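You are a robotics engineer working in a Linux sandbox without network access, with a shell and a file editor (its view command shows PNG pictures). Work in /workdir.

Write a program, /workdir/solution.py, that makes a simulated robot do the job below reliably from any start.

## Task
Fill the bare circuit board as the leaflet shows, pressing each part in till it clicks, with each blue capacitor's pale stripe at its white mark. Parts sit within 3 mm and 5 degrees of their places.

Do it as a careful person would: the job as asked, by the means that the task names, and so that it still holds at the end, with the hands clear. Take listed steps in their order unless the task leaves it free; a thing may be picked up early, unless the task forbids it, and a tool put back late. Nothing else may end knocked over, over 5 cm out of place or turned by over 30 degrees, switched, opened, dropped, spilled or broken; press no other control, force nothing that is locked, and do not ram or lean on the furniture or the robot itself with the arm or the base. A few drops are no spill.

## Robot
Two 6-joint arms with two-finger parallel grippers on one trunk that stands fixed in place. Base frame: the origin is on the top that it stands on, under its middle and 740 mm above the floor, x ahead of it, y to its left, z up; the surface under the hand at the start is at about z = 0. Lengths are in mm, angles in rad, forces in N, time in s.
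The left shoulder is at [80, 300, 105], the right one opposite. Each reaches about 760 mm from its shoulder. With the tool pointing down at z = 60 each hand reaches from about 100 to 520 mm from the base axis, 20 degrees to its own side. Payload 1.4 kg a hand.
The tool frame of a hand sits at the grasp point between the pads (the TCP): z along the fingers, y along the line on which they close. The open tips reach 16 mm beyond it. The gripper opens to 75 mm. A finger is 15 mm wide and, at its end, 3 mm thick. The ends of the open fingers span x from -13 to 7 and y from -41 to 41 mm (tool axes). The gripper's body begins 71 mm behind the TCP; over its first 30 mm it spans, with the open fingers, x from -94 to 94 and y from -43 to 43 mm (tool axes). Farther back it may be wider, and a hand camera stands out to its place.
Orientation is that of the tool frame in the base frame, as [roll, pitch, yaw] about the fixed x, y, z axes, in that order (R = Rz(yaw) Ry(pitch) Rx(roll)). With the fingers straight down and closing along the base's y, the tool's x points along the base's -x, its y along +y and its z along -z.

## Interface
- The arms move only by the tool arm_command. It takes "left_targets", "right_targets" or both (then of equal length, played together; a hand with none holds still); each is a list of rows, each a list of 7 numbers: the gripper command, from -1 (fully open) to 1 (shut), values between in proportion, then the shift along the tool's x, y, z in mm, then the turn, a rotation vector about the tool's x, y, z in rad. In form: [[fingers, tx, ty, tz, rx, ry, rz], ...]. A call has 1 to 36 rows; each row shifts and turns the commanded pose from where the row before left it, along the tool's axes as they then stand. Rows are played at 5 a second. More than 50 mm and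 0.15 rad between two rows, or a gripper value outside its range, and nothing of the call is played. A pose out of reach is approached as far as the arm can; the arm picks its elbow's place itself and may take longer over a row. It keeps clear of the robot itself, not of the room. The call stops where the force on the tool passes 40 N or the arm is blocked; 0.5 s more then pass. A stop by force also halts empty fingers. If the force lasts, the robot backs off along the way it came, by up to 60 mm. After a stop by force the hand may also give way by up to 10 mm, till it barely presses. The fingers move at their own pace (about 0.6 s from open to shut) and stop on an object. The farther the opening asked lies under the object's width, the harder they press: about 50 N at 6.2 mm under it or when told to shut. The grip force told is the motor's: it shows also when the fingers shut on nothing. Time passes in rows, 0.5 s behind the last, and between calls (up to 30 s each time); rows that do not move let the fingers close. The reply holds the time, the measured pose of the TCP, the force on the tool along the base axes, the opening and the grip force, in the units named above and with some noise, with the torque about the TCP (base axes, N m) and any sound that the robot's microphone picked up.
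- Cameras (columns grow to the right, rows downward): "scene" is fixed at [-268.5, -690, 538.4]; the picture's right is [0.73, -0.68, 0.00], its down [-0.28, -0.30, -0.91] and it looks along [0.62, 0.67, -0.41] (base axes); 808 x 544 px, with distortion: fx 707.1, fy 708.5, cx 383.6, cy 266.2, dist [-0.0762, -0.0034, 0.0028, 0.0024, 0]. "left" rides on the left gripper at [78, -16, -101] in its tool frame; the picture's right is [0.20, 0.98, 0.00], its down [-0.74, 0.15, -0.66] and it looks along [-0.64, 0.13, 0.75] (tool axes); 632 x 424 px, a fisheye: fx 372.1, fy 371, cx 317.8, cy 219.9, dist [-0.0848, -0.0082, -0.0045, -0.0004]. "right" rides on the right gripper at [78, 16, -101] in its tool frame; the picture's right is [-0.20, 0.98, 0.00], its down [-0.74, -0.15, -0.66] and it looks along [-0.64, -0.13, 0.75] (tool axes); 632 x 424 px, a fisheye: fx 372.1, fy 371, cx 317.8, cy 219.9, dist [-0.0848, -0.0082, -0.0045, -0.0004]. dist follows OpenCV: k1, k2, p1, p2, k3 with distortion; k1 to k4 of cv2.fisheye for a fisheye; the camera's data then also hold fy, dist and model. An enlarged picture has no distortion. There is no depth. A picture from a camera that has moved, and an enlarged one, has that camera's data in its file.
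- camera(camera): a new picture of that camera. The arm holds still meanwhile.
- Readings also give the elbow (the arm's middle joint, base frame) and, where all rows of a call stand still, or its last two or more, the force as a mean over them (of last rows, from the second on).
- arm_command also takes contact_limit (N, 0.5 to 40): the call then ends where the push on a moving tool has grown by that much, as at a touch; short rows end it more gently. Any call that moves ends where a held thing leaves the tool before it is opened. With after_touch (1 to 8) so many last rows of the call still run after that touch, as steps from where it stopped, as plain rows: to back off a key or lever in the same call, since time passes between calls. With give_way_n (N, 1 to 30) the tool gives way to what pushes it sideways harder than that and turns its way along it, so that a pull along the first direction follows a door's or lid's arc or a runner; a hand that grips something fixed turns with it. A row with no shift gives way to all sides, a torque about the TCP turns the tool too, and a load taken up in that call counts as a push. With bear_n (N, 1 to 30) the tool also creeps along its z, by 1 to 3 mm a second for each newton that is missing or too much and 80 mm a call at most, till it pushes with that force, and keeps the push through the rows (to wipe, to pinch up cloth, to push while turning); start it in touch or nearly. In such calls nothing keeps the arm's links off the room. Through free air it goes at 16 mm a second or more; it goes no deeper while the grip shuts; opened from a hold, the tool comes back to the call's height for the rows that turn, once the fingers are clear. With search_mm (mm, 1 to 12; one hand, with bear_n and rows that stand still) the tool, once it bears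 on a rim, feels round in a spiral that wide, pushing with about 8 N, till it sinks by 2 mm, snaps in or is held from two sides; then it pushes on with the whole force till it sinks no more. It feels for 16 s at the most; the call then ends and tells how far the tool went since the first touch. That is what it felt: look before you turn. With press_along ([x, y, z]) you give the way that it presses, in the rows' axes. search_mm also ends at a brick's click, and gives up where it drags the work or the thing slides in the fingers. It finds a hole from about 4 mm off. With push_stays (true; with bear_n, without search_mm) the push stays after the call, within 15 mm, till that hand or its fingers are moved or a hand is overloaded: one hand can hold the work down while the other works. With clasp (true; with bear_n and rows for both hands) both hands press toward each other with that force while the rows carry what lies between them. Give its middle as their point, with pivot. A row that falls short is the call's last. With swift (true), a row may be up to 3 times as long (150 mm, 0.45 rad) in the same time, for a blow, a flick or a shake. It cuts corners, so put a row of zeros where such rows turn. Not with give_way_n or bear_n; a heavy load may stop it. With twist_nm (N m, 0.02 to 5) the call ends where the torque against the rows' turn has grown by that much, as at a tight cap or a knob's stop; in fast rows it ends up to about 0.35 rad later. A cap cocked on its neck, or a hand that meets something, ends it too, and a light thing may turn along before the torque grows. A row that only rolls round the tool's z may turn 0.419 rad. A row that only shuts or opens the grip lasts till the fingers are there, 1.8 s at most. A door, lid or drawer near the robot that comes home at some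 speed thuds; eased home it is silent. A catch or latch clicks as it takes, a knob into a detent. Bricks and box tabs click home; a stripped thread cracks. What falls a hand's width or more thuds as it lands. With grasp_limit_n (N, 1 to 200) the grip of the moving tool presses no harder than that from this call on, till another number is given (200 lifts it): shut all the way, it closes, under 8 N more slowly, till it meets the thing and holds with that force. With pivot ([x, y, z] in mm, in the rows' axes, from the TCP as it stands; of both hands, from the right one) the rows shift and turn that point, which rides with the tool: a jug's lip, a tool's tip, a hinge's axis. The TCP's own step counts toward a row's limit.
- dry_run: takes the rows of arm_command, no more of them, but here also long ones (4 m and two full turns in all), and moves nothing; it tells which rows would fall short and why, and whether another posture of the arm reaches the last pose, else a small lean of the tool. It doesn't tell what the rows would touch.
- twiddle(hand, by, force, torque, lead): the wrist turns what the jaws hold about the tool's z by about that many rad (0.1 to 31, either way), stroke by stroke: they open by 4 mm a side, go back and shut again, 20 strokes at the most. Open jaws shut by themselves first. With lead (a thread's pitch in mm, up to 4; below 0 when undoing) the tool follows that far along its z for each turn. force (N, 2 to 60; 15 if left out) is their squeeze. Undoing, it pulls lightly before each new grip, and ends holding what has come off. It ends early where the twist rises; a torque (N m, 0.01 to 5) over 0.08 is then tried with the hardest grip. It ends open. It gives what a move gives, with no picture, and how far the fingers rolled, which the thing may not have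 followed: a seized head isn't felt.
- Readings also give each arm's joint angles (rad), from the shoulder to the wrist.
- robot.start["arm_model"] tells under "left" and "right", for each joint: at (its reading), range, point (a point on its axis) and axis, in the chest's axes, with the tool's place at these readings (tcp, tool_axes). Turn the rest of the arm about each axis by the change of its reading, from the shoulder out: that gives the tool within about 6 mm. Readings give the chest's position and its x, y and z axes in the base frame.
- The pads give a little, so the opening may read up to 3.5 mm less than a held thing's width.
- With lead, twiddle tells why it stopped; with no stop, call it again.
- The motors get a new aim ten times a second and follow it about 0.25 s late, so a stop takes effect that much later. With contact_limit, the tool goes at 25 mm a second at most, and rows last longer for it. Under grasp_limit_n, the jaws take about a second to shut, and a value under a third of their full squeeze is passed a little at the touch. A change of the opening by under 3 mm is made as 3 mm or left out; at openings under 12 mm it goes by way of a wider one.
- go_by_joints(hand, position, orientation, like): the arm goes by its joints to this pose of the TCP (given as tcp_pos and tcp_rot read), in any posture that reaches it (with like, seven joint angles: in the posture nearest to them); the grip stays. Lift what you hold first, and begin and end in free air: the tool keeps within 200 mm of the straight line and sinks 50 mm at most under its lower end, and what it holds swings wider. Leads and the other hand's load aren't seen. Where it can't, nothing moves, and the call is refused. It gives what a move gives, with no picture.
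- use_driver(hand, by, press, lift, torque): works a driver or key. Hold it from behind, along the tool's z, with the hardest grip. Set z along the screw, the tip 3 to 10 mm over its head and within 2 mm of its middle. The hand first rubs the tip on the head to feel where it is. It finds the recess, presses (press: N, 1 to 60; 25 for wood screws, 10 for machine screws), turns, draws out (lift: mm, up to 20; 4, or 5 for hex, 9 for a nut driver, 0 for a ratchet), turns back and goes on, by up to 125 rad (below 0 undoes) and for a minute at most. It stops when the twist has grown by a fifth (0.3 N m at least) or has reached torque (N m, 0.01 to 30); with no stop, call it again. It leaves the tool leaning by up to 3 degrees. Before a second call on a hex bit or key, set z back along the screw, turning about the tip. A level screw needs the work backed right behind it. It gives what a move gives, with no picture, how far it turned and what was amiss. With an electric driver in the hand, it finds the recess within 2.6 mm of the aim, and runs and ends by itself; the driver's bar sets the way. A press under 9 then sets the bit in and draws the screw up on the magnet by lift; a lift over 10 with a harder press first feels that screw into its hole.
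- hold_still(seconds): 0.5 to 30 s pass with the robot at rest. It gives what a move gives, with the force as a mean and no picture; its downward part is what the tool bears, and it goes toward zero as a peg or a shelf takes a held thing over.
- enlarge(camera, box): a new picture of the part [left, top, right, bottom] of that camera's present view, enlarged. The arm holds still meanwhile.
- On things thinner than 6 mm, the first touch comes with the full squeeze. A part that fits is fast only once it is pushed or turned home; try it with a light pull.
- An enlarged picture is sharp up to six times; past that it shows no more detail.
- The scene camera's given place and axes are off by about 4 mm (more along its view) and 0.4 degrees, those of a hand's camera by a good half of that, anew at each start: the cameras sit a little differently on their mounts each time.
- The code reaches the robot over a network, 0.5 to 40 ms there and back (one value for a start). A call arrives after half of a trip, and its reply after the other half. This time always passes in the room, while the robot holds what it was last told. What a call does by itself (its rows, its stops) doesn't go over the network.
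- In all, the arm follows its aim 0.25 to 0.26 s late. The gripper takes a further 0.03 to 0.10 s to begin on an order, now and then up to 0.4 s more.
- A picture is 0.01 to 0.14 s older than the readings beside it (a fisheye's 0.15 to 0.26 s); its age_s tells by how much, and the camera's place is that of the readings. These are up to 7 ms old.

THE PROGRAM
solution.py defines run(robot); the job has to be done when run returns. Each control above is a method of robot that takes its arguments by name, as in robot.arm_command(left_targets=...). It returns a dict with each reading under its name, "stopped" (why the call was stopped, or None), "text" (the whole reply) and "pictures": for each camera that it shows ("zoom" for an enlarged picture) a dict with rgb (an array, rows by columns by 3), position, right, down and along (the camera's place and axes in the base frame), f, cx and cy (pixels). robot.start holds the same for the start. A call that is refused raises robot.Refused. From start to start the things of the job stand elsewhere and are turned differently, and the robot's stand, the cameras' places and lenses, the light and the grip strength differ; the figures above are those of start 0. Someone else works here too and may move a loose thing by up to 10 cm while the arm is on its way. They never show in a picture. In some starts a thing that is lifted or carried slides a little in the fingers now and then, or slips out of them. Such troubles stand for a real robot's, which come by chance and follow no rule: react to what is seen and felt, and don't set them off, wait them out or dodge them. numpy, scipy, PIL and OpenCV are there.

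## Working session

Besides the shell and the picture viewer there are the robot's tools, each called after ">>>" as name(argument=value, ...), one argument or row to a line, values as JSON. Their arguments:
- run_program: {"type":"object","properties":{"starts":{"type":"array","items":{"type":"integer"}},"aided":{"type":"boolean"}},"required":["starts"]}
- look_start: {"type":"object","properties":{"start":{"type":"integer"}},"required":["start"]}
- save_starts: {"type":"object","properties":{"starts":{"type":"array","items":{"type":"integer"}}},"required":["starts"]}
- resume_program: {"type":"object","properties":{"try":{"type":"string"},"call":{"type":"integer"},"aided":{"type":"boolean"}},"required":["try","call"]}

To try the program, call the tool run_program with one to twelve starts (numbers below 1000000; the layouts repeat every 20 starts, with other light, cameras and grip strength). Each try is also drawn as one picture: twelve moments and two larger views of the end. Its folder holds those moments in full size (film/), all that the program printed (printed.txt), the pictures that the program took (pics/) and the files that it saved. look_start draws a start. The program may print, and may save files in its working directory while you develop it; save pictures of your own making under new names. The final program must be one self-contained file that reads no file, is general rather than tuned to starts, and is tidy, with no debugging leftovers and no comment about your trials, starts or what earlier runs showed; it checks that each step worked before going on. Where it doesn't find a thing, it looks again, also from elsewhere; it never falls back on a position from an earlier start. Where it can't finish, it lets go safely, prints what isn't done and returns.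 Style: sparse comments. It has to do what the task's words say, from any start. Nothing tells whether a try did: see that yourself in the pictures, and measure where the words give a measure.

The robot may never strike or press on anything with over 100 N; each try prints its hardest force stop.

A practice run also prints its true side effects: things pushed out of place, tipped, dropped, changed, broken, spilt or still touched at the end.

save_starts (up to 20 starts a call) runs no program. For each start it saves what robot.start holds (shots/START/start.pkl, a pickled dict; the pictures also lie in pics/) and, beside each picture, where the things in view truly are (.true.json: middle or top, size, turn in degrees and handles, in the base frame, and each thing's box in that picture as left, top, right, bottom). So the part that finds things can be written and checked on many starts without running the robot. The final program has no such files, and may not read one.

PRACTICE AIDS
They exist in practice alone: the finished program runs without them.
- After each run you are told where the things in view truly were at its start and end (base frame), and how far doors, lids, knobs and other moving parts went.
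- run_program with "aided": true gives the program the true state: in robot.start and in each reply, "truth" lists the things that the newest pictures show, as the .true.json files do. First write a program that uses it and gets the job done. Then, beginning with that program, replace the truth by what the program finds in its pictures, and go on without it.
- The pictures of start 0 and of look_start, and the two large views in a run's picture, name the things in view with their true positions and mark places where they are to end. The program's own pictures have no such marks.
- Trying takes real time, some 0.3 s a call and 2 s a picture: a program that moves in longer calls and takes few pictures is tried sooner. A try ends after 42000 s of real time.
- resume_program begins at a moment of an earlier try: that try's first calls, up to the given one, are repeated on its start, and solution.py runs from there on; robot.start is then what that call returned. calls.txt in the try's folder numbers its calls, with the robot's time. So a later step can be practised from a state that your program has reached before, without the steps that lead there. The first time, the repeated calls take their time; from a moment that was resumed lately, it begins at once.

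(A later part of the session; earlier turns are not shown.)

```bash
cd /workdir; cat src/g_cell.py; cat dev/run.py
```

```text
# ---------------------------------------------------------------- finding the parts

SEARCH_AREA = grid(np.arange(-290., 251, 20), np.arange(-420., 421, 20), [12.])
GOOD_FIT = .5


class Part:
    def __init__(self, kind, T):
        self.kind, self.T = kind, T
        self.grip = self.hold = self.place = self.fast = None

    @property
    def middle(self):
        return apply(self.T, self.kind.middle)


class Cell:
    """What is known of the work place, and the looking that it comes from."""

    def __init__(self, robot):
        self.robot = robot
        self.arms = [Arm(robot, name) for name in SIDE]
        self.arms[0].other, self.arms[1].other = self.arms[::-1]
        self.loose, self.seated, self.mishaps = [], [], []
        self.surveyed = False

    def things(self, without=None):
        return FURNITURE + [(part.kind.body, part.T) for part in self.loose + self.seated if part is not without]

    def fixed(self, arm):
        return [(ROOM, arm.stand @ inv(arm.foot))]

    def obstacles(self, arm, without=None):
        unseen = [] if self.surveyed else [(Body([box(1400, 1400, (0, 75), 'other')]), np.eye(4))]
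        return self.things(without) + self.fixed(arm) + unseen + arm.other.bodies() + arm.other.carried()

    def park(self, arm):
        if not arm.parked:
            arm.travel(arm.home, self.obstacles(arm))

    def visit(self, arm, choices, margin=25.):
        """Go to the first of these joint positions that has room and a free way; returns its index."""
        scene = self.obstacles(arm)
        for at in range(0, min(len(choices), 400), 20):
            for index in at + np.flatnonzero(arm.gap(choices[at:at + 20], scene, margin) >= margin)[:2]:
                if path := arm.route(choices[index], scene):
                    arm.travel(choices[index], scene, path)
                    return index
        return None

    def anchor(self, view, unsure=False):
        """Anchor a view on the furniture and the seated parts, if need be from farther off."""
        scene = self.things() + [item for arm in self.arms for item in arm.carried()]
        landmarks, reaches = [(part.kind.bulk, part.T) for part in self.seated], (4, 3, 3, 2, 1.2, .8, .6)
        agreed = None if unsure else anchor(view, scene, reaches, .3, landmarks)
        return agreed or anchor(view, scene, (5, 5) + reaches, .3 if unsure else .36, landmarks, search=True)

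    def sight(self, arm, point=None, radius=None, unsure=False):
        """Take a picture, anchor it on the furniture, and add it to the arm's calibration."""
        view = arm.look(point, radius)
        agreed = self.anchor(view, unsure)
        if agreed and agreed[1] > 150:
            arm.learn(view, agreed[0])
        return view

    def calibrate(self, arm):
        """Look at the board from different postures till the arm's errors are known."""
        centre, views = BOARD_TOP * UP, []
        for attempt in range(24):
            found = len(arm.sightings)
            if found:
                qs, cameras = arm.outlooks(centre, (190, 310), (42, 85))
                slopes = arm.camera_slopes(qs[:250])[1] * np.repeat([1, 250], 3)[:, None]
                order = np.argsort(-np.einsum('nij,jk,nik->n', slopes, arm.doubt, slopes) * (1 if found > 1 else -1))
            else:
                qs, cameras = arm.outlooks(centre + RANDOM.normal(0, 15 * attempt, 3) * (1, 1, 0), (290, 340), (55, 85))
                order = np.argsort(arm.tool_at(qs)[:, X, 3] - arm.tool_at(qs)[:, Z, 3])
            if self.visit(arm, qs[order], 28 if found > 2 else 40) is None:
                continue
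            views.append(arm.look())
            information = locate_board(views[-1], 40 if found > 1 else 200)
            if information is not None:
                arm.learn(views[-1], information)
            if len(arm.sightings) == 8:
                break
        else:
            raise Setback(f'the {arm.name} hand did not find the board')
        guesses, arm.sightings = [arm.tool_at(view.q) @ arm.lens() for view in views], []
        for view, guess in zip(views, guesses):
            view.T = guess
            information = locate_board(view, 10)
            if information is not None:
                arm.learn(view, information)
        if not arm.other.sightings:
            arm.other.base = arm.stand @ inv(arm.foot) @ arm.other.foot
        return views

    def covered(self, arm, cameras, points):
        """Which of the points each camera pose shows well, clear of the hand's own fingers."""
        local = apply(inv(cameras), points)
        pixels = arm.wide.project_local(local)
        steep = (cameras[:, None, Z, 3] - points[:, Z]) > .6 * norm(local)
        fingertip = arm.wide.project_local(apply(inv(arm.lens()), TIP * UP))
        clear = pixels[..., 1] < fingertip[1] - 25 + .55 * np.maximum(np.abs(pixels[..., 0] - fingertip[0]) - 15 - 1.4 * arm.width, 0)
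        return arm.wide.holds(pixels, 15) & clear & steep & (norm(local) < 380)

    def scan(self, arm, points, times=2):
        """Wide pictures that between them show the points so many times."""
        qs, cameras = arm.outlooks(points, (200, 320), (50, 88), 3000)
        keep = arm.gap(qs, self.obstacles(arm), 25) >= 25
        qs, shown = qs[keep], self.covered(arm, cameras[keep], points)
        wanted, views = times * shown.any(0).astype(float), []
        while len(qs) and (shown @ wanted).max() > min(12, .1 * len(points)):
            order = np.argsort(-(shown @ wanted))
            index = self.visit(arm, qs[order])
            if index is None:
                break
            views.append(self.sight(arm))
            wanted = np.maximum(wanted - shown[order[index]], 0)
            keep = norm(arm.tool_at(qs)[:, :3, 3] - arm.tool[:3, 3]) > 40
            qs, shown = qs[keep], shown[keep]
        return views

    def close_up(self, arm, point, radius, before, without=None):
        """An enlarged picture of a place, from a direction unlike those of the views before."""
        qs, cameras = arm.outlooks(point, (175, 290), (38, 75), 6000)
        if not len(qs):
            return None
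        offsets = cameras[:, :3, 3] - point
        alike = np.max([unit(offsets) @ unit(view.eye - point) for view in before] + [0 * qs[:, 0]], 0)
        order = np.argsort(3 * alike + .25 * np.abs(qs - arm.q).max(1) + norm(offsets) / 400)[:1500]
        order = order[arm.gap(qs[order], self.obstacles(arm), 20) >= 20]
        blockers = [(TENT, np.eye(4)), (BOARD, np.eye(4))] + self.things(without)[len(FURNITURE):]
        order = [i for i in order[:90] if in_sight(blockers, cameras[i, :3, 3], point[None], 12)[0]
                 and in_sight(arm.bodies(qs[i])[:2], cameras[i, :3, 3], point[None])[0]]
        if self.visit(arm, qs[order], 20) is None:
            return None
        return self.sight(arm, point, radius)

    def inspect(self, point, kinds, radius, without=None):
        """Look at a place from several sides; returns the best fit of these kinds and the views."""
        scene, views, fit = self.things(without), [], None
        arms = sorted(self.arms, key=lambda arm: abs(norm(arm.stand[:2, 3] - point[:2]) - 340) + 80 * arm.parked)
        for count in (3, 4, 5):
            while arms and len(views) < count:
                self.park(arms[0].other)
                view = self.close_up(arms[0], point, radius, views, without)
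                if view is None:
                    arms.pop(0)
                else:
                    views.append(view)
            if len(views) < (count if fit else 1):
                break
            clues = [Clues(view, scene, point) for view in views]
            fit, *others = sorted((recognise(kind, clues, scene, point) for kind in kinds), key=lambda fit: -fit.merit)
            fit.lead = min([fit.lead] + [fit.merit - other.merit for other in others])
            if fit.quality < GOOD_FIT - .2 or fit.quality > GOOD_FIT + .1 and fit.lead > 30:
                break
            point, arms = apply(fit.T, fit.kind.middle), arms[::-1]
        return fit, views

    def missing(self):
        found = [part.kind for part in self.loose + self.seated + [arm.load for arm in self.arms if arm.load]]
        return [kind for kind in KINDS for _ in range(sum(k is kind for k, _, _ in LEAFLET) - found.count(kind))]

    def within_reach(self, points):
        x, y, _ = apply(self.arms[0].foot @ inv(self.arms[0].stand), points).T
        return (x > 108) & (np.abs(y) < 560)

    def search(self, views, area):
        """Inspect what these views show and the scene doesn't explain, the clearest first, till no part is missing."""
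        tried = []
        for least in (.4, .22):
            if not self.missing():
                break
            found = [item for item in strangers(views, self.things(), area) if item[0] > least and self.within_reach(item[1])][:40]
            if least > .3:
                found.sort(key=lambda item: (item[1][Y] > -40, SIGNS.index(item[2]), -item[0]))
            for _, point, (_, kinds, radius) in found:
                known = self.things()[len(FURNITURE):]
                if (set(kinds) & set(self.missing()) and clearance(known, point[None]) > 3
                        and not any(set(kinds) <= set(same) and norm(point - place) < 20 for place, same in tried)
                        and len(tried) < 6):
                    fit, _ = self.inspect(point, kinds, 2.2 * radius + 26)
                    if fit and fit.quality > GOOD_FIT + .2 * (fit.lead < 15):
                        self.loose.append(Part(fit.kind, resting(fit.kind, fit.T, self.things())))
                    else:
                        tried.append((point, kinds))

    def survey(self):
        views = []
        for arm in self.arms:
            own = self.calibrate(arm)
            own += self.scan(arm, SEARCH_AREA[(SEARCH_AREA[:, Y] * arm.side > -30) & self.within_reach(SEARCH_AREA)])
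            arm.gain[:] = white_balance(own, FURNITURE)
            self.park(arm)
            views += own
        self.search(views, SEARCH_AREA)
        self.surveyed = True

import sys,pickle,time,io,os,traceback,re
SEEN=set(); MOVES=[]; TRUTH=[]
LOG=[]; CALLS=[0]; T00=[0]
def pack(v): return dict(new=1,jpg=cv2.imencode('.png',v.rgb)[1],T=v.T,focus=v.focus,middle=v.middle,bend=v.bend,sureness=v.sureness,name=v.name,gain=v.gain,riding=[T for b,T in v.riding],standing=[T for b,T in v.standing])
def shared():
    S={'ROOM':ROOM,'RAILS':RAILS}
    for k in KINDS: S['k'+k.name]=k
    for i,p in enumerate(LEAFLET): S[f'p{i}']=p
    return S
def dump_job(job):
    S={id(v):k for k,v in shared().items()}; S[id(job.robot)]='robot'
    class P(pickle.Pickler):
        def persistent_id(s,o): return S.get(id(o)) or (('cls',o.__name__) if isinstance(o,type) and globals().get(o.__name__) is o and o.__name__!='Rotation' else None)
    f=io.BytesIO(); P(f).dump(job); return f.getvalue()
def load_job(data,robot):
    S=dict(shared(),robot=robot)
    class U(pickle.Unpickler):
        def persistent_load(s,k): return globals()[k[1]] if isinstance(k,tuple) else S[k]
    job=U(io.BytesIO(data)).load(); job.__dict__.setdefault('mishaps',[])
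    for a in job.arms:
        if len(a.errors)==24 and a.sightings:
            class V: pass
            S=a.sightings; a.errors=0*ERROR_SPREAD; a.base=shift(-380)@a.foot
            for n in (2,4,8,len(S),len(S)):
                a.sightings=S[:n-1]; v=V(); v.q,v.T,W=S[n-1]; a.learn(v,W@np.linalg.inv(np.eye(6)-UNMODELLED@W))
    return job
class Counted:
    def __init__(s,r): s.r=r; s.start=r.start; s.Refused=r.Refused; s.t=0
    def __getattr__(s,n):
        def f(**k):
            CALLS[0]+=1; o=getattr(s.r,n)(**k); s.t=o.get('time_s',s.t); TRUTH[:]=o.get('truth') or TRUTH
            if n=='arm_command':
                h='left' if 'left_targets' in k else 'right'
                odd=[l for l in o['text'].split('\n') if not l.startswith(('time_s','left_','right_','chest'))and l.strip()]
                odd=[l for l in odd if re.sub(r'[-\d.]+','',l) not in SEEN or 'heard' in l or 'short' in l]; SEEN.update(re.sub(r'[-\d.]+','',l) for l in odd)
                if odd or o['stopped']: say('   !',h,o['stopped'],odd)
            return o
        return f
def truth_of(T,kind):
    b=[t for t in TRUTH if t['name']=='bare board']; c=[t for t in TRUTH if kind.name.split()[-1] in t['name'] and 'centre' in t]
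    if not b or not c: return ''
    B=np.array(b[0]['centre'])*(1,1,0); t=min(c,key=lambda t:norm(np.array(t['centre'])-B-T[:3,3]))
    return 'T(%.1f %.1f %.1f) tilt %s'%(*(np.array(t['centre'])-B),t.get('tilt'))
def say(*a): OUT.write(' '.join(str(x) for x in (CALLS[0],)+a)+'\n'); OUT.flush()
def wrap(cls,name,before=None,after=None):
    f=getattr(cls,name)
    def g(self,*a,**k):
        if before: before(self,*a,**k)
        o=f(self,*a,**k)
        if after: after(o,self,*a,**k)
        return o
    setattr(cls,name,g)
def instrument():
    def tracked(fit,job,part,T,views,spread,held=False):
        LOG.append(dict(tag='track',call=CALLS[0],kind=part.kind.name,T=T,spread=spread,views=[pack(v) for v in views],fit=fit and dict(vars(fit),kind=None),scene=[(p.kind.name,p.T) for p in job.loose+job.seated if p is not part]))
        c=apply(T,part.kind.middle)
        if fit: say('   fit',f'#{len(LOG)-1} e{fit.edges:.2f} c{fit.colour:.2f}',*[twist_at(c,e@inv(T))*np.repeat([1,57.3],3) for e in fit.each])
        else: say('   fit',f'#{len(LOG)-1} NONE')
    wrap(Hands,'track',after=tracked)
    def inspected(o,job,point,kinds,radius,without=None):
        fit,views=o; LOG.append(dict(tag='inspect',call=CALLS[0],point=point,kinds=[k.name for k in kinds],fit=fit and dict(vars(fit),kind=fit.kind.name),views=[pack(v) for v in views],scene=[(p.kind.name,p.T) for p in job.loose+job.seated]))
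        say(' inspect',f'#{len(LOG)-1}',point,fit and f'{fit.kind.name} q{fit.quality:.2f} lead{fit.lead:.0f} n{len(views)}')
    wrap(Cell,'inspect',after=inspected)
    def gauged(fit,job,arm,part,goal,fixes):
        if not fit: return
        m=Misfit(part.kind,fit.T,goal); miss=apply(fit.T,feet(part.kind))-apply(m.goal,feet(part.kind))
        say('  peck' if sys._getframe(2).f_code.co_name!='press' else '  probe',' '.join(str(x) for x in miss),log6(fit.T@inv(m.goal))[3:]*57.3,'IN'*int(m.entered),len(fixes),truth_of(fit.T,part.kind))
    wrap(Hands,'gauge',after=gauged)
    def planned(o,job,parts,places,ease=0):
        leg,p=o; say('plan',parts[0].kind.name,ease,leg and f"{leg.giver.name[0]}{leg.taker.name[0] if leg.taker else ''}{'' if leg.place else '>put'} {leg.cost:.1f}",f'{time.process_time()-T00[0]:.0f}s')
    wrap(Planner,'plan',lambda *a,**k:T00.__setitem__(0,time.process_time()),planned)
    for n in('pick','hand_over','put_down','insert','find','find_again','set_aside','recover'): wrap(Job,n,lambda job,*a,n=n:say(' '+n,f't={job.robot.t:.0f}'))
    N=[0]
    def sighted(view,job,arm,point=None,radius=None,unsure=False):
        if unsure:
            LOG.append(dict(tag='sight',call=CALLS[0],views=[pack(view)],fit=None,q=view.q,scene=[(p.kind.name,p.T) for p in job.loose+job.seated]))
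            c=view.eye+150*view.T[:3,2]; say('   sight',f'#{len(LOG)-1}',arm.name,twist_at(c,view.T@inv(OLD[0]))*np.repeat([1,57.3],3),twist_at(c,view.T@inv(arm.tool@arm.lens()))[:3])
    OLD=[0]; wrap(Arm,'look',None,lambda v,*a:OLD.__setitem__(0,v.T)); wrap(Cell,'sight',after=sighted)
    def moved(text,arm,qs,**k):
        MOVES.append((CALLS[0],arm.name,np.array(qs),arm.motors,arm.force,sys._getframe(2).f_code.co_name))
        if MOVES[-1][-1]=='press': say('   press',(arm.q-arm.aim)*1e3,arm.force,(arm.tool@arm.load.grip)[:3,3])
        elif np.abs(arm.q-arm.aim).max()>.035: say('   OFF',arm.name,(arm.q-arm.aim)*1e3)
    wrap(Arm,'play',after=moved)
    wrap(Arm,'settle',lambda arm,T,point=np.zeros(3),**k:N.__setitem__(0,(CALLS[0],norm(apply(arm.tool,point)-apply(T,point)))),lambda o,arm,*a,**k:say('   settle',f'{N[0][1]:.1f}->{o:.1f} in {CALLS[0]-N[0][0]}'))
    wrap(Arm,'set_opening',None,lambda o,arm,w,**k:say('   width',arm.name,f'{w:.1f} {arm.width:.1f}'))
    wrap(Arm,'reset_command',None,lambda o,arm:say('   reset',arm.name,arm.adrift,(arm.q-arm.aim)*1e3))
    wrap(Job,'step',lambda job,places:CK.__setitem__(CALLS[0],dump_job(job)))
    rec=Job.recover
    def recover(job):
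        if sys.exc_info()[0] and not issubclass(sys.exc_info()[0],Setback): say('SETBACK',traceback.format_exc())
        rec(job)
    Job.recover=recover
    NS=[0]
    def told(s,*a):
        say('SETBACK',*a); Exception.__init__(s,*a); NS[0]+=1
        if NS[0]>24: raise KeyboardInterrupt
    Setback.__init__=told
CK={}
import builtins
def print(*a):
    if str(a[0]).startswith('Not done'): say(*a)
def run(robot):
    global OUT
    np.set_printoptions(precision=1,suppress=True,linewidth=200); cv2.setNumThreads(1)
    OUT=open('trace.txt','w'); instrument(); robot=Counted(robot); job=None
    try:
        if RESUME:
            CALLS[0]=RESUME[1]; job=load_job(pickle.load(open(f'/workdir/runs/{RESUME[0]}/ck.pkl','rb'))[RESUME[1]],robot)
        else:
            job=Job(robot)
        if LIMIT:
            step=Job.step; n0=len(job.seated)
            def limited(self,places):
                if len(self.seated)>=n0+LIMIT: raise KeyboardInterrupt
                step(self,places)
            Job.step=limited
        job.work(); job.finish()
    except KeyboardInterrupt: pass
    except Exception: say(traceback.format_exc()); builtins.print(traceback.format_exc()[-600:])
    finally:
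        if job: CK[CALLS[0]]=dump_job(job)
        pickle.dump(CK,open('ck.pkl','wb')); pickle.dump(LOG,open('log.pkl','wb')); pickle.dump(MOVES,open('moves.pkl','wb'))
    builtins.print(len(job.seated),'seated',CALLS[0],'calls',round(time.process_time()),'s cpu')
```

```bash
cd /workdir; cat src/h_plan.py src/f_grips.py
```

```text
# ---------------------------------------------------------------- planning

STIFFNESS = np.array([80, 80, 80, 10, 10, 10]) * 1e3
STAND_OFF = 32.
FUSE_AXIS = 42.


def seat(kind, x, y):
    return shift(x, y, FUSE_AXIS - kind.middle[Z] if kind is FUSE else BOARD_TOP)


def pressing(q, point):
    """What to add to the command for each newton that a point of the tool is to push down with."""
    T = forward(q)
    return -(apply(forward(q[..., None, :] + 1e-5 * np.eye(6)), point)[..., Z] - apply(T, point)[..., None, Z]) / 1e-5 / STIFFNESS


class Leg:
    """Taking a part from where it is to a goal, in one hand or by way of both."""

    def __init__(self, cost, giver, first, goal, taker=None, second=None, meeting=None):
        self.cost, self.giver, self.first, self.goal = cost, giver, first, goal
        self.taker, self.second, self.meeting, self.place = taker, second, meeting, None


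def cheapest(legs):
    return min(filter(None, legs), key=lambda leg: leg.cost, default=None)


class Planner(Cell):
    def finger_room(self, tools, openings, scene):
        """Room that the fingers have from the ground, and from other things."""
        points = np.concatenate([apply(tools @ shift(z=-back), finger_pairs(openings, count))
                                 for back, count in ((0, None), (12, 30))], 1)
        return clearance(GROUND, points, 0, 4), clearance(scene[len(GROUND):], points, 0, 4)

    def holds(self, arm, part, T, grips, seating=False, ease=0.):
        """Those of the grips that the arm can have on the part at this pose, the best first."""
        tools = T @ grips.G
        lean = np.arccos(np.clip(-tools[:, Z, Z], -1, 1))
        keep = (lean < .56 + .1 * ease) & (grips.askew < 2.2 + 2 * ease) & (np.abs(tools[:, Z, Y]) < .1) if seating else lean < 1.1
        grips, tools, lean = grips[keep], tools[keep], lean[keep]
        q = arm.joints_for(tools)
        off = arm.joints_for(shift(z=16) @ tools if seating else tools @ shift(z=-STAND_OFF))
        spare, stretch = np.minimum(slack(q), slack(off)), np.maximum(STRETCHED + .1 - np.minimum(q, off)[:, 2], 0)
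        if seating:
            spare = np.minimum(spare, slack(q + 30 * pressing(q, TIP * UP)) + .03)
        keep = np.flatnonzero(spare > .06 - .035 * ease)
        keep = keep[np.argsort((grips.cost + lean + stretch)[keep])[:2500]]
        if not len(keep):
            return grips[keep]
        grips, tools, lean, q, spare, stretch = (values[keep] for values in (grips, tools, lean, q, spare, stretch))
        scene = self.things(part)
        ground, room = self.finger_room(tools, grips.width + 5 - 2 * ease, scene)
        body = np.minimum(clearance(scene, apply(tools, arm.palm_balls[:, :3]), arm.palm_balls[:, 3], 15),
                          arm.body_gap(q, scene + self.fixed(arm)))
        good = (ground > .9 - ease) & (room > 1 - ease) & (body > 6 - 3 * ease)
        extra = (.5 * np.maximum(3.5 - room, 0) + .3 * np.maximum(2 - ground, 0) + (15 - body) / 15
                 + (lean / (.3 if seating else .8)) ** 2 + 3 * np.maximum(.2 - spare, 0) + 8 * stretch ** 2)
        for failed in (tool for who, tool in self.mishaps if who is arm):
            extra = extra + 2 * (norm(tools[:, :3, 3] - failed[:3, 3]) < 20) * (angle_between(tools, failed) < .2)
        return grips.dearer(np.where(good, extra, np.inf))

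    @functools.cache
    def postures(self, arm):
        """Joint positions with the tool in the open space between the arms."""
        places = apply(arm.stand @ inv(arm.foot), RANDOM.uniform((190, -150, 95), (400, 150, 270), (60000, 3)))
        q = arm.joints_for(pose(Rotation.random(len(places), RANDOM).as_matrix(), places))
        q = q[slack(q) > .1][:9000]
        q = q[arm.gap(q, FURNITURE + self.fixed(arm), 20) >= 20]
        return q, arm.tool_at(q)

    def meeting(self, part, giver, first, taker, second):
        """A cost and a pose of the part at which both arms can hold it and come and go."""
        q2, tools = self.postures(taker)
        poses = tools @ inv(second)
        q1 = giver.joints_for(poses @ first)
        keep = slack(q1) > .1
        q1, q2, poses = q1[keep], q2[keep], poses[keep]
        backs = [arm.joints_for(poses @ G @ shift(z=-STAND_OFF - 8)) for arm, G in ((giver, first), (taker, second))]
        spare = np.min([slack(q) for q in (q1, q2, *backs)], 0)
        cost = 4 * np.maximum(.35 - spare, 0) + poses[:, Z, 3] / 250 + .3 * (np.abs(poses[:, :2, 3]) < (100, 130)).all(1)
        order = [i for i in np.argsort(cost) if spare[i] > .1][:24]
        if not order:
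            return None
        scene = self.things(part) + self.fixed(giver)
        room = np.min([arm.gap(q[order], scene, 20, False) for arm, q in zip((giver, taker) * 2, (q1, q2, *backs))], 0)
        for i in np.array(order)[room >= 20][:8]:
            if all(arm.body_gap(q[None], arm.other.bodies(other), 20)[0] >= 20
                   for arm, q, other in ((giver, q1[i], q2[i]), (taker, q2[i], q1[i]))):
                return cost[i], poses[i]
        return None

    def handover(self, part, giver, starts, taker, ends, bound, ease):
        """The best leg that passes the part from one arm to the other, if it costs less than the bound."""
        pairs = [(a.cost[0] + b.cost[0] + 1.5 * max(angle, 0), a, b, goal) for a in starts.by_way(30) for goal, grips in ends
                 for b in grips.by_way(14) if (angle := a.G[0, :3, Z] @ b.G[0, :3, Z]) < .55]
        best = None
        for hope, a, b, goal in sorted(pairs, key=lambda pair: pair[0])[:60]:
            if hope + 1.2 > bound:
                break
            fixed, a, b = hope - a.cost[0] - b.cost[0], a[:: len(a) // 24 + 1], b[:10]
            meeting = self.meeting(part, giver, a.G[len(a) // 2], taker, b.G[0])
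            if meeting is None or hope + meeting[0] > bound:
                continue
            room = hands_apart(giver, a, taker, b, 8)
            costs = np.where(room > 1 - ease, a.cost[:, None] + b.cost + .6 * np.maximum(3.2 - room, 0), np.inf) + fixed + .5
            i, j = np.unravel_index(costs.argmin(), costs.shape)
            meeting = costs[i, j] + meeting[0] < bound and self.meeting(part, giver, a.G[i], taker, b.G[j])
            if meeting:
                bound = costs[i, j] + meeting[0]
                best = Leg(bound, giver, a[i], goal, taker, b[j], meeting[1])
        return best

    def leg(self, part, starts, goals, ends, seating, ease=0., bound=14.):
        """The best leg from the holds at the start (by arm) to any of the goals, whose holds are in ends."""
        legs = []
        for (arm, grips), goal in itertools.product(starts.items(), goals):
            both = self.holds(arm, part, goal, grips, seating, ease)
            if len(both):
                legs.append(Leg(both.cost[0], arm, both[0], goal))
        for arm, grips in starts.items():
            best = cheapest(legs)
            legs.append(self.handover(part, arm, grips, arm.other, ends(arm.other), best.cost if best else bound, ease))
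        return cheapest(legs)

    def rests(self, part, count, steady=True):
        """Some poses of the part on free ground between the arms: steady ones, or as it hangs from a hand that points down."""
        kind, scene = part.kind, self.things(part)
        spots = apply(self.arms[0].stand @ inv(self.arms[0].foot), RANDOM.uniform((190, -200, 0), (380, 200, 0), (600, 3)))
        reach = kind.body.radius + 4
        edge = np.min([spots[:, X] + 190, 300 - np.abs(spots[:, Y])], 0)
        spots[:, Z] = np.where(edge > 0, PALLET_TOP, 0)
        room = np.minimum(clearance(scene[len(GROUND):], spots[:, None] + 6 * UP, reach, 25), 3 * (np.abs(edge) - reach + 4))
        spots = spots[np.argsort(-room + norm(spots[:, :2] - (-100, self.arms[0].stand[Y, 3] - 300)) / 15)[:min(40, (room > 0).sum())]]
        tilt = np.pi / 2 + .125 * (kind is CHOKE)
        lying = ([turn(Y, a) for a in np.arange(24) * np.pi / 12] if kind is FUSE else
                 [turn(Y, tilt) @ turn(Z, a) for a in np.arange(24) * np.pi / 12] if kind is CAPACITOR else
                 [turn(Y, -tilt)] if kind is RECTIFIER else [turn(Y, tilt), turn(Y, -tilt)] + [np.eye(4)] * (kind is RELAY))
        if not steady:
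            lying = [FLIP @ turn(Y, lean) @ pose(part.grip[:3, :3]) for lean in (-.4, -.2, 0, .2, .4)]
        poses = []
        for spot in spots[RANDOM.integers(len(spots), size=count)] if len(spots) else []:
            T = turn(Z, RANDOM.uniform(0, 2 * np.pi)) @ lying[RANDOM.integers(len(lying))] @ pose(position=-kind.middle)
            poses.append(pose(position=spot - apply(T, kind.body.corners)[:, Z].min() * UP) @ T)
        return poses

    def starts(self, part, ease=0.):
        holder = [arm for arm in self.arms if arm.load is part]
        options = ({holder[0]: part.hold} if holder else
                   {arm: self.holds(arm, part, part.T, grips_of(part.kind, ease > 0), False, ease) for arm in self.arms})
        return {arm: grips for arm, grips in options.items() if len(grips)}

    def plan(self, parts, places, ease=0.):
        """The first leg of the best way for one of the parts into one of the places, and that part."""
        kind = parts[0].kind
        goals = [(seat(*place) @ S, place) for place in places for S in symmetries(kind)]
        poses = [goal for goal, _ in goals]

        @functools.cache
        def ends(arm):
            return [(goal, self.holds(arm, parts[0], goal, grips_of(kind), True, ease)) for goal in poses]

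        starts, best, chosen = [self.starts(part, ease) for part in parts], None, None
        for part, holds in zip(parts, starts):
            leg = self.leg(part, holds, poses, ends, True, ease, best.cost if best else 14)
            if leg and leg is cheapest([best, leg]):
                best, chosen = leg, part
        if best:
            best.place = next(place for goal, place in goals if goal is best.goal)
        bound = best.cost - 3 if best else np.inf
        for attempt, (part, holds) in zip(range(24), itertools.cycle([pair for pair in zip(parts, starts) if pair[1]])):
            if bound < 5 + .25 * attempt:
                break
            rests = self.rests(part, 40 if attempt % 3 < 2 else 1)
            first = self.leg(part, holds, rests, lambda arm: [(T, self.holds(arm, part, T, grips_of(kind))) for T in rests if len(rests) < 2], False, ease)
            if first:
                onward = {arm: self.holds(arm, part, first.goal, grips_of(kind)) for arm in self.arms}
                second = self.leg(part, onward, poses, ends, True, 0, min(bound - first.cost / 3, 14))
                if second and first.cost / 3 + second.cost < bound:
                    best, chosen, bound = first, part, first.cost / 3 + second.cost
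        return best, chosen


# ---------------------------------------------------------------- grips

class Grips:
    """Holds on a part: the tool's pose in its frame, the width, a cost, the offset from the pins' axis, and the way it is turned."""

    def __init__(self, G, width, cost, askew, way):
        self.G, self.width, self.cost, self.askew, self.way = G, width, cost, askew, way

    def __getitem__(self, index):
        return Grips(*(values[index] for values in vars(self).values()))

    def __len__(self):
        return len(self.G)

    def dearer(self, extra):
        grips = Grips(self.G, self.width, self.cost + extra, self.askew, self.way)
        return grips[np.argsort(grips.cost)[:np.isfinite(grips.cost).sum()]]

    def by_way(self, most):
        return [self[self.way == way] for way in list(dict.fromkeys(self.way))[:most]]


def faces(kind):
    """Where the pads can bear: closing axis, its span, the patch along the other axes, its worth, and the fingers' lowest z."""
    half, height = kind.size[:2] / 2, kind.size[Z]
    return {FUSE: [(X, (-5, 5), (-9, 9), (4, 6), 4, -99)],
            CAPACITOR: [(X, (-16, 16), (-1, 1), (1, 49), 4, -99)],
            RECTIFIER: [(X, (-2.3, 7.5), (-15, 15), (21, 32), 1, 22.5), (X, (-7.2, 7.5), (-15, 15), (0, 21), .5, -99),
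                        (Y, (-15, 15), (-2.3, 7.5), (0, 32), 1, -99)],
            CHOKE: [(X, (-6.5, 6.5), (-10, 10), (14, 33), .7, 6), (Y, (-16.5, 16.5), (-5, 5), (17, 21), 3.5, -99)],
            }.get(kind, [(axis, (-half[axis], half[axis]), (-half[1 - axis], half[1 - axis]), (0, height), 1, -99) for axis in (X, Y)])


def end_faces(kind):
    """The same for taking a part by its ends, where its sides can't be got at."""
    return {FUSE: [(Y, (-19, 19), (-2, 2), (3, 7), 2, -99)],
            CHOKE: [(Z, (0, 35.5), (-4, 4), (-3, 3), .6, -99)],
            }.get(kind, [(Z, (-PIN, kind.size[Z]), (x - 1.5, x + 1.5), (y - 1.5, y + 1.5), 3.2, -99)
                         for x, y in kind.pins[:1 if kind is RECTIFIER else 3]])


def grips_on(kind, axis, span, across, up, worth, floor):
    patch = grid([np.mean(span)], *(np.arange(low + .5, high) for low, high in (across, up)))
    patch = patch[:, [(0, 1, 2), (1, 0, 2), (1, 2, 0)][axis]]
    closing = pose(position=patch.mean(0)) @ [turn(Z, np.pi / 2), np.eye(4), turn(X, np.pi / 2)][axis] @ FLIP
    step = 1.5 if kind.size.max() < 26 else 3.
    offsets = grid(np.arange(-6, 7) * step, [0], np.arange(12.5 + 6 * step, -2, -step / (2 if kind is FUSE else 1)))
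    for flip, lean in grid((0, np.pi), np.arange(24) * np.pi / 12):
        base = closing @ turn(Z, flip) @ turn(Y, lean)
        x, _, z = np.moveaxis(apply(inv(base), patch) + offsets[:, None], -1, 0)
        inside = (z < TIP - 1) & (z > -8) & (x < 5.5) & (x > finger_section(z)[0] + 1)
        area, G = inside.sum(1) * worth, base @ pose(position=-offsets)
        keep = (area > 26) & (apply(G, FINGER_POINTS)[..., Z].min(1) > floor)
        centre = inside[keep] @ patch / inside[keep].sum(1)[:, None]
        depth = -apply(inv(G[keep]), kind.bulk.corners)[..., Z].min(1)
        cost = (1.2 * np.log(np.maximum(140 / area[keep], 1)) + (norm(centre - kind.middle) / 22) ** 2
                + np.clip(depth - 8, 0, 30) / 25 + .01 * np.abs(offsets[keep, X]))
        yield G[keep], np.full(keep.sum(), np.ptp(span)), cost, np.abs(centre[:, int(axis == X)])


@functools.cache
def grips_of(kind, endwise=False):
    axis = {FUSE: Y, CAPACITOR: Z}.get(kind)
    spins = [np.eye(4)] if axis is None else about(kind.middle, np.outer(np.arange(12) * np.pi / 12, np.eye(6)[3 + axis]))
    rows = [(spin @ G, *rest) for face in faces(kind) for G, *rest in grips_on(kind, *face) for spin in spins]
    rows += [row for face in end_faces(kind) * endwise for row in grips_on(kind, *face)]
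    return Grips(*(np.concatenate(column) for column in zip(*rows)), np.repeat(np.arange(len(rows)), [len(row[0]) for row in rows]))


def hands_apart(giver, first, taker, second, opening):
    """Room between two hands on one part, while the second comes in open and closes and the first backs off."""
    gaps = []
    for G, width in zip(first.G, first.width):
        hand = giver.hand_bodies(G, width)
        fingers = [apply(second.G @ shift(z=-back), finger_pairs(second.width + wider))
                   for back, wider in ((0, 0), (0, opening), (12, opening))]
        gap = clearance(hand, np.concatenate(fingers, 1), 0, 4)
        gap = np.minimum(gap, clearance(giver.hand_bodies(G @ shift(z=-12), width + 8)[:2], fingers[0], 0, 4))
        gaps.append(np.minimum(gap, clearance(hand, apply(second.G, taker.palm_balls[:, :3]), taker.palm_balls[:, 3] + 6, 4)))
    return np.array(gaps)
```

```bash
cd /workdir; cat src/b_world.py; sed -n '/^def anchor/,/^def /p' src/c_vision.py
```

```text
# ---------------------------------------------------------------- the kit

PAINTS = ['other', 'mat', 'pallet', 'navy', 'board', 'robot', 'brass',
          'white', 'metal', 'red', 'yellow', 'black', 'coil', 'blue', 'stripe', 'grey', 'print']
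PALLET_TOP, BOARD_TOP, PIN = 15., 34., 5.5
STRIPE = np.radians(22.2)


class Kind:
    """A sort of part. Its frame has z up from the board, x across its thickness and y along its width."""

    def __init__(self, name, size, solids, pins=(), marks=(), repaint=None):
        self.name, self.size, self.pins = name, np.array(size, float), np.array(pins, float).reshape(-1, 2)
        legs = [lathe([(.9, 0), (.9, 2 - PIN), (.25, -PIN)], 'metal', shift(x, y), 8, 1.6) for x, y in pins]
        self.body = Body(solids + legs, marks, repaint=repaint)
        self.bulk = Body(solids)
        self.middle = np.array([0, 0, size[Z] / 2])
        self.points = np.concatenate([self.bulk.skin[0][::4], self.bulk.edges[::2, :3], np.c_[self.pins, -PIN + 0 * self.pins[:, 0]]])
        self.paints = sorted(set(self.body.skin[3]) - {'other', 'grey', 'print'})


def block(name, size, paint, pins, marks=(), panel=(0, 0), panel_paint='print', bevel=.15):
    def repaint(points, paints):
        paints[(points[:, Z] > size[Z] - .5) & (np.abs(points[:, :2]) < panel).all(1)] = panel_paint

    return Kind(name, size, [box(size[X] - 2 * bevel, size[Y] - 2 * bevel, (bevel, size[Z] - bevel), paint)], pins, marks, repaint)


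def header(name, width, paint, pitch):
    return block(name, (10, width, 13), paint, [(0, -pitch / 2), (0, pitch / 2)], outline(rectangle(7.6, width - 2.4, 13)),
                 (3.9, width / 2 - 1.1), 'other', 0)


def paint_capacitor(points, paints):
    x, y, z = points.T
    around = np.degrees(np.arctan2(y, x))
    paints[(np.abs(around) > 180 - np.degrees(STRIPE)) & (z > .3)] = 'stripe'
    paints[(np.abs(around + 72) < 45) & (np.abs(z - 30) < 6)] = 'print'
    paints[(np.hypot(x, y) < 11.5) & (z > 49)] = 'grey'


def stripe_edges():
    marks = []
    for side in (1, -1):
        out = np.array([-np.cos(STRIPE), side * np.sin(STRIPE), 0])
        for ends, normal in (([(16.02, 48.5), (16.02, .5)], out), ([(11.6, 50), (14.8, 50)], UP)):
            marks.append((*[r * out + z * UP for r, z in ends[::side]], normal, 6))
    return marks


def ring_piece(start, end, depth, half_width, outlined):
    """A stretch of the choke's ring, between two angles from its top."""
    section = circle(1, sides=12)[:, (0, 2, 1)] * (half_width, 0, depth) + 11.15 * UP
    corners = apply(shift(z=19.4) @ turn(X, np.radians(np.linspace(start, end, 6))), section)
    return Solid(corners.reshape(-1, 3), 'coil', outlined)


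FUSE = Kind('fuse', (10.3, 38, 10),
            [lathe([(r, a), (r, b)], paint, shift(z=5) @ turn(X, np.pi / 2), 20)
             for r, a, b, paint in ((5.15, -18.9, -10, 'metal'), (5, -10, 10, 'white'), (5.15, 10, 18.9, 'metal'))])
RED = header('red header', 12, 'red', 5)
WHITE = header('white header', 20, 'white', 12)
FILM = block('film capacitor', (11, 26, 20), 'yellow', [(0, -10), (0, 10)], panel=(2, 10.5))
RELAY = block('relay', (27, 32, 20), 'black', [(8, 11), (-8, 11), (0, -11)],
              outline(rectangle(24, 1.8, 20, y=14.15), bright=.9), (8, 13), bevel=.3)
RESISTOR = block('resistor', (10, 14, 25), 'white', [(0, -3.5), (0, 3.5)], panel=(3.8, 4.2))
RECTIFIER = Kind('rectifier', (15, 30, 32),
                 [box((-7.2, -2.3), 29.8, (0, 21), 'black'), box((-2.3, 1.3), 30, (0, 32), 'metal')]
                 + [box((1.3, 7.5), (y - .75, y + .75), (0, 32), 'metal', .4) for y in np.linspace(-14.25, 14.25, 6)],
                 [(4.5, 0), (-4.5, 11), (-4.5, -11)])
CHOKE = Kind('choke', (22, 34, 35),
             [box(21.7, 33.7, (.1, 3.9), 'black'), ring_piece(32, 140, 5.8, 7, .25), ring_piece(-140, -32, 5.8, 7, .25),
              ring_piece(-32, 32, 4.4, 4.4, .4), ring_piece(140, 220, 4.4, 4.4, 0)], [(0, -13), (0, 13)])
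CAPACITOR = Kind('capacitor', (32, 32, 50), [lathe([(16, .1), (16, 48.7), (15.6, 49.6), (14.7, 50)], 'blue')], [(-5, 0), (5, 0)],
                 stripe_edges() + outline(circle(11.4, 50)), paint_capacitor)

CAPACITOR_ROW = (63, 21, -21, -63)
LEAFLET = [(FUSE, -46, -12), (RED, -46, -84), (WHITE, -46, 78), (FILM, -4, 22), (FILM, -4, -18), (RELAY, -4, 68),
           (RESISTOR, -46, 50), (RESISTOR, -46, 26), (RECTIFIER, -44.5, -56), (CHOKE, -4, -64),
           *[(CAPACITOR, 41, y) for y in CAPACITOR_ROW]]
KINDS = list(dict.fromkeys(kind for kind, _, _ in LEAFLET))
NESTS = ([(85, y, 31.5, 21.5) for y in (160, 230, -160, -230)] + [(-10, y, 13.5, 33.5) for y in (235, -235)]
         + [(-10, 160, 25.5, 33.5), (-10, -160, 13.5, 39.5), (-110, 255, 13.5, 20.5), (-110, 205, 13.5, 20.5),
            (-110, 150, 13.5, 25.5), (-110, -150, 13.5, 18.5), (-110, -215, 21.5, 33.5)])


def silkscreen():
    """Loops of the board's print from the outermost inwards, each with its light band's half width (below 0: outside it)."""
    loops = []
    for kind, x, y in LEAFLET[1:]:
        for grow, bright in ((1, .35), (.3, -.35)):
            loops.append((circle(16 + grow, BOARD_TOP, x, y) if kind is CAPACITOR else
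                          rectangle(*kind.size[:2] + 2 * grow, BOARD_TOP, x, y), bright))
        for px, py in kind.pins:
            loops += [(circle(r, BOARD_TOP, x + px, y + py, 10), bright) for r, bright in ((2.3, .55), (1.2, -.55))]
    return loops + [(rectangle(9, 12, BOARD_TOP, 24, y), 4.5) for y in CAPACITOR_ROW]


def fixture():
    solids = []
    for i, j in grid((1, -1), (1, -1)):
        solids += [box((65.5 * i, 73.5 * i), (73 * j, 103.5 * j), (PALLET_TOP, 37), 'navy'),
                   box((43 * i, 65.5 * i), (95.5 * j, 103.5 * j), (PALLET_TOP, 37), 'navy')]
    for i in (1, -1):
        solids += [box((66 * i, 72 * i), 12, (PALLET_TOP, 39), 'navy'), box(12, (96.5 * i, 102.5 * i), (PALLET_TOP, 39), 'navy')]
    return solids


BOARD = Body([box(130, 190, (BOARD_TOP - 3, BOARD_TOP), 'board')] + fixture(),
             [mark for loop, bright in silkscreen() for mark in outline(loop, UP, bright)], 4)
CLIPS = Body([box((-52.5, -39.5), (y - 4.5, y + 4.5), (BOARD_TOP, 45), 'brass', 0) for y in (-27.5, 3.5)])
PALLET = Body([box((-190, 370), 600, (0, PALLET_TOP), 'pallet')], step=4)
BLOCKS = Body([box((x - a / 2, x + a / 2), (y - b / 2, y + b / 2), (PALLET_TOP + .7, 23), 'navy') for x, y, a, b in NESTS]
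              + [box((-117.5, -102.5), (y - 4, y + 4), (PALLET_TOP, 28), 'navy', 0) for y in (-257, -287)], step=4)
TENT = Body([Solid([(x, y, z) for x, z in ((164.5, 15), (261, 280), (360, 15)) for y in (-210, 210)], 'other', 0)])
MAT = Body([box(2400, 2400, (-20, 0), 'mat', 0)])
FURNITURE = [(body, np.eye(4)) for body in (PALLET, MAT, BOARD, CLIPS, BLOCKS, TENT)]
GROUND = FURNITURE[:2]


# ---------------------------------------------------------------- the robot's build

SIDE = {'left': 1, 'right': -1}
LOW = np.array([-2.58, -1.535, .035, -1.535, -1.535, -2.059])
HIGH = np.array([2.58, 2.059, 3.054, 1.535, 1.535, 2.059])
WRIST_TO_TCP = np.array([44, 0, 166.3])
FLIP = turn(Y, np.pi)
TIP = 16.
FINGER_SECTIONS = [(TIP, -7.5, 3), (-14, -32, 6.5), (-36, -50, 13.5), (-56, -99, 22), (-71, -99, 22)]


def link_frames(q):
    """Shoulder, upper arm, forearm, wrist and tool frames, from the arm's foot."""
    q = np.moveaxis(q, -1, 0)
    shoulder = turn(Z, q[0]) @ shift(20)
    upper = shoulder @ turn(Y, q[1])
    fore = upper @ shift(z=264) @ turn(Y, q[2] - np.pi / 2)
    wrist = fore @ shift(245, 0, 60) @ turn(Y, q[3] - np.pi / 2)
    tool = wrist @ shift(z=-74) @ turn(X, q[4]) @ turn(Z, q[5]) @ FLIP @ shift(*WRIST_TO_TCP)
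    return shoulder, upper, fore, wrist, tool


def forward(q):
    return link_frames(q)[-1]


def backward(T):
    """Joint angles for tool poses given from the arm's foot; nan where out of reach."""
    x, y, z = np.moveaxis(apply(T, -WRIST_TO_TCP), -1, 0)
    swing = np.arctan2(y, x)
    M = turn(Z, -swing) @ T @ FLIP
    pitch = np.arctan2(M[..., 0, 2], M[..., 2, 2])
    r, z = np.hypot(x, y) - 20 + 74 * np.sin(pitch), z + 74 * np.cos(pitch)
    span = np.hypot(r, z)
    cosine = (264 ** 2 + span ** 2 - 245 ** 2 - 60 ** 2) / (2 * 264 * span)
    lift = np.arctan2(r, z) - np.arccos(np.where(np.abs(cosine) < 1, cosine, np.nan))
    fore = np.arctan2(264 * np.cos(lift) - z, r - 264 * np.sin(lift)) + np.arctan2(60, 245)
    return np.stack([swing, lift, fore - lift + np.pi / 2, pitch - fore + np.pi / 2,
                     np.arcsin(np.clip(-M[..., 1, 2], -1, 1)), np.arctan2(M[..., 1, 0], M[..., 1, 1])], -1)


def jacobian(q, point=np.zeros(3)):
    """Motion of a point of the tool, and the tool's turn, for each joint."""
    T = forward(q)
    return twist_at(apply(T, point), forward(q + 1e-5 * np.eye(6)) @ inv(T)).T / 1e-5


def joint_rates(q, twist):
    """The joints' changes for a small motion of the tool about the arm's foot; the arm's plane is the complex plane."""
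    swing, lift, elbow, wrist, lean, _ = np.moveaxis(q, -1, 0)
    pitch = np.exp(-1j * (lift + elbow + wrist - np.pi))
    upper, fore, hand = 264j * np.exp(-1j * lift), (245j - 60) * np.exp(-1j * (lift + elbow)), -74j * pitch
    centre = 20 + upper + fore + hand
    move, spin = ((twist[..., k] + 1j * twist[..., k + 1]) * np.exp(-1j * swing) for k in (0, 3))
    yaw = (spin.real * centre.imag - move.imag) / centre.real
    tilt = (spin.real + 1j * yaw) / pitch
    roll = tilt.imag / np.cos(lean)
    nod = spin.imag + np.sin(lean) * roll
    rest = 1j * move.real - twist[..., Z] + spin.imag * centre - nod * hand
    first, second = (rest / fore).imag / (upper / fore).imag, (rest / upper).imag / (fore / upper).imag
    return np.stack([twist[..., 5] - yaw, first, second - first, nod - second, tilt.real, roll], -1)


def slack(q):
    return np.nan_to_num(np.minimum(q - LOW, HIGH - q).min(-1), nan=-9)


def finger_section(z):
    zs, backs, thicknesses = np.array(FINGER_SECTIONS)[::-1].T
    return np.interp(z, zs, backs), np.interp(z, zs, thicknesses)


def finger_points():
    points = []
    for z, step in ((16, 2.5), (14, 20), (12, 6), (10, 20), (7.5, 6), (5, 30), (2, 7), (-2, 30), (-7, 8), (-14, 9), (-24, 12), (-36, 16),
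                    (-46, 20), (-56, 25)):
        back, thickness = finger_section(z)
        points += [(x, y, z) for x in np.linspace(back, 6.5, int((6.5 - back) / step) + 2) for y in (0, thickness)]
    return np.array(points)


FINGER = Body([Solid([(x, y, z) for z, back, thickness in pair for x in (back, 6.5) for y in (0, thickness)], 'robot')
               for pair in zip(FINGER_SECTIONS, FINGER_SECTIONS[1:])])
FINGERS = {1: FINGER, -1: Body([Solid(s.corners * [1, -1, 1], 'robot') for s in FINGER.solids])}
FINGER_POINTS = finger_points()
RAILS = Body([box((-99, 8), 98, (-92, -70), 'robot')])
LINKS = [Body([box(84, 84, (-105, 45), 'robot')]), Body([box(80, 84, (0, 305), 'robot')]),
         Body([box((-42, 285), 76, (0, 100), 'robot')]), Body([box((-42, 78), 76, (-108, 40), 'robot')])]
LINK_BALLS = [np.zeros((0, 3)), grid([0], [0], [80, 140, 200, 264]), grid([0, 60, 120, 180, 245], [0], [55]),
              grid([0, 40], [0], [-74, -30])]


def palm(camera):
    """The gripper's body with its camera, as solids and as balls."""
    lens = camera[:3, 3] - 10 * camera[:3, 2]
    strut = np.linspace((-16, lens[Y] / 2, -122), lens + (0, 0, -8), 7)
    body = Body([*RAILS.solids, lathe([(31, -170), (31, -90)], 'robot', shift(-44), 10),
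                 Solid(np.concatenate([grid(*[(-7, 7)] * 3) + end for end in strut[[0, -1]]]), 'robot'),
                 Solid(apply(camera, grid((-17, 17), (-17, 17), (-30, -1))), 'robot')])
    balls = [(*p, 13) for p in grid(np.linspace(-89, -2, 6), np.linspace(-39, 39, 5), [-81])]
    balls += [(-44, 0, z, 34) for z in (-105, -135)] + [(*p, 10) for p in strut] + [(*lens, 25)]
    return body, np.array(balls)
def anchor(view, scene, reaches, least=.3, landmarks=(), search=False):
    """Correct the camera's pose by the edges of the board and the nests; returns how much edge agreed."""
    parts = [shown_edges(view, body, T, scene) for body, T in [(body, np.eye(4)) for body in (BOARD, PALLET, BLOCKS)] + list(landmarks)]
    edges = [np.concatenate(column) for column in zip(*parts)]
    start, total = view.T, np.zeros(6)
    sureness = np.diag(np.repeat([3, .012], 3) ** -2.) if search else view.sureness
    if search:
        if edges[3].sum() < 600:
            return None
        view.T = pose(position=best_shift(view, edges)) @ view.T
    for reach in reaches:
        H, pull, support = edge_pull(view, edges, view.eye, reach)
        step = np.linalg.solve(H + sureness, -pull - sureness @ total)
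        view.T, total = about(view.eye, step) @ view.T, total + step
    if support < least:
        view.T = start
        return None
    view.sureness = sureness + H
    return H, support * edges[3].sum(), support


def find_board(view, margin, turns):
```

```bash
cd /workdir; grep -h "meet\|short" runs/0{26,29,30}*/trace.txt | cut -c1-330 | head -20; echo; cat dev/balk3.py; ls runs | tail -12
```

```text
218    ! right None ['right hand out of reach, approached as far as the arm can: row 5 (row 5: the arm would meet the other arm; short by 3.0 mm and 0.0 rad)']
224    ! right None ['right hand out of reach, approached as far as the arm can: row 1 (row 1: the arm would meet the other arm; short by 3.0 mm and 0.0 rad)']
230    ! right None ['right hand out of reach, approached as far as the arm can: row 1 (row 1: the arm would meet the other arm; short by 3.0 mm and 0.0 rad)']
236    ! right None ['right hand out of reach, approached as far as the arm can: row 1 (row 1: the arm would meet the other arm; short by 3.0 mm and 0.0 rad)']
242    ! right None ['right hand out of reach, approached as far as the arm can: row 1 (row 1: the arm would meet the other arm; short by 3.0 mm and 0.0 rad)']
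248    ! right None ['right hand out of reach, approached as far as the arm can: row 1 (row 1: the arm would meet the other arm; short by 3.0 mm and 0.0 rad)']
254    ! right None ['right hand out of reach, approached as far as the arm can: row 1 (row 1: the arm would meet the other arm; short by 3.0 mm and 0.0 rad)']
260    ! right None ['right hand out of reach, approached as far as the arm can: row 1 (row 1: the arm would meet the other arm; short by 3.0 mm and 0.0 rad)']
265    ! right None ['right hand out of reach, approached as far as the arm can: row 2 (row 2: the arm would meet the other arm; short by 3.0 mm and 0.0 rad)']
432    ! right None ['right hand out of reach, approached as far as the arm can: row 1 (row 1: joint 6 at its end (1 is at the shoulder); short by 10.0 mm and 0.0 rad)']
787    ! left None ['left hand out of reach, approached as far as the arm can: row 4 (row 4: the arm would meet the other arm; short by 5.0 mm and 0.017 rad)']
792    ! left None ['left hand out of reach, approached as far as the arm can: row 3 (row 3: the arm would meet the other arm; short by 5.0 mm and 0.017 rad)']
797    ! left None ['left hand out of reach, approached as far as the arm can: row 3 (row 3: the arm would meet the other arm; short by 5.0 mm and 0.017 rad)']
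802    ! left None ['left hand out of reach, approached as far as the arm can: row 3 (row 3: the arm would meet the other arm; short by 4.0 mm and 0.017 rad)']
807    ! left None ['left hand out of reach, approached as far as the arm can: row 3 (row 3: the arm would meet the other arm; short by 6.0 mm and 0.017 rad)']
812    ! left None ['left hand out of reach, approached as far as the arm can: row 3 (row 3: the arm would meet the other arm; short by 5.0 mm and 0.017 rad)']
817    ! left None ['left hand out of reach, approached as far as the arm can: row 3 (row 3: the arm would meet the other arm; short by 5.0 mm and 0.017 rad)']
822    ! left None ['left hand out of reach, approached as far as the arm can: row 2 (row 2: the arm would meet the other arm; short by 4.0 mm and 0.017 rad)']
827    ! left None ['left hand out of reach, approached as far as the arm can: row 3 (row 3: the arm would meet the other arm; short by 4.0 mm and 0.017 rad)']
832    ! left None ['left hand out of reach, approached as far as the arm can: row 2 (row 2: the arm would meet the other arm; short by 4.0 mm and 0.017 rad)']

exec(open('/workdir/dev/balk2.py').read().split('R=[]')[0])
def best(P,n=4):
    hand=('fing','rails','cam','motor')
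    return ' '.join(f'{a}-{b}:{g:.0f}' for (a,b),g in sorted([x for x in P.items() if not(x[0][0] in hand and x[0][1] in hand)],key=lambda x:x[1])[:n])
for d in sorted(glob.glob('runs/02[6-9]_*')+glob.glob('runs/030_*')):
    r=d.split('/')[-1]
    balks=[(int(l.split()[0]),l.split()[2],int(re.search(r'row (\d+)',l)[1])) for l in open(d+'/trace.txt') if 'would meet the other' in l]
    if not balks or not os.path.exists(d+'/moves.pkl'): continue
    job=checkpoint(r,checkpoint(r)[-1] if r!='030_start100' else 520)
    M=pickle.load(open(d+'/moves.pkl','rb')); arms={a.name:a for a in job.arms}; told={}
    for n,a in arms.items(): t=told[n]=copy.copy(a); t.errors=0*a.errors; t.base=a.foot
    last=-99
    for c,n,row in balks:
        if c-last<6 and r!='030_start100': last=c; continue
        last=c; o='left' if n=='right' else 'right'
        before=[m for m in M if m[0]<c and m[1]==n][-1]; after=([m for m in M if m[0]>c and m[1]==n]+[before])[0]; other=[m for m in M if m[0]<c and m[1]==o][-1]
        q=before[2][-1] if row<6 else after[2][0]
        print(r[4:],c,n[0],row,before[5],other[5],'| TOLD meas',best(pairs(told[n],q,told[o],other[3]),3),'| cmd',best(pairs(told[n],q,told[o],other[2][-1]),2),'| TRUE',best(pairs(arms[n],q,arms[o],other[3]),3))
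026_start46
026_start47
027_start25
028_start25
029_start29
029_start46
029_start47
030_start100
030_start101
030_start102
030_start103
031_start100
```

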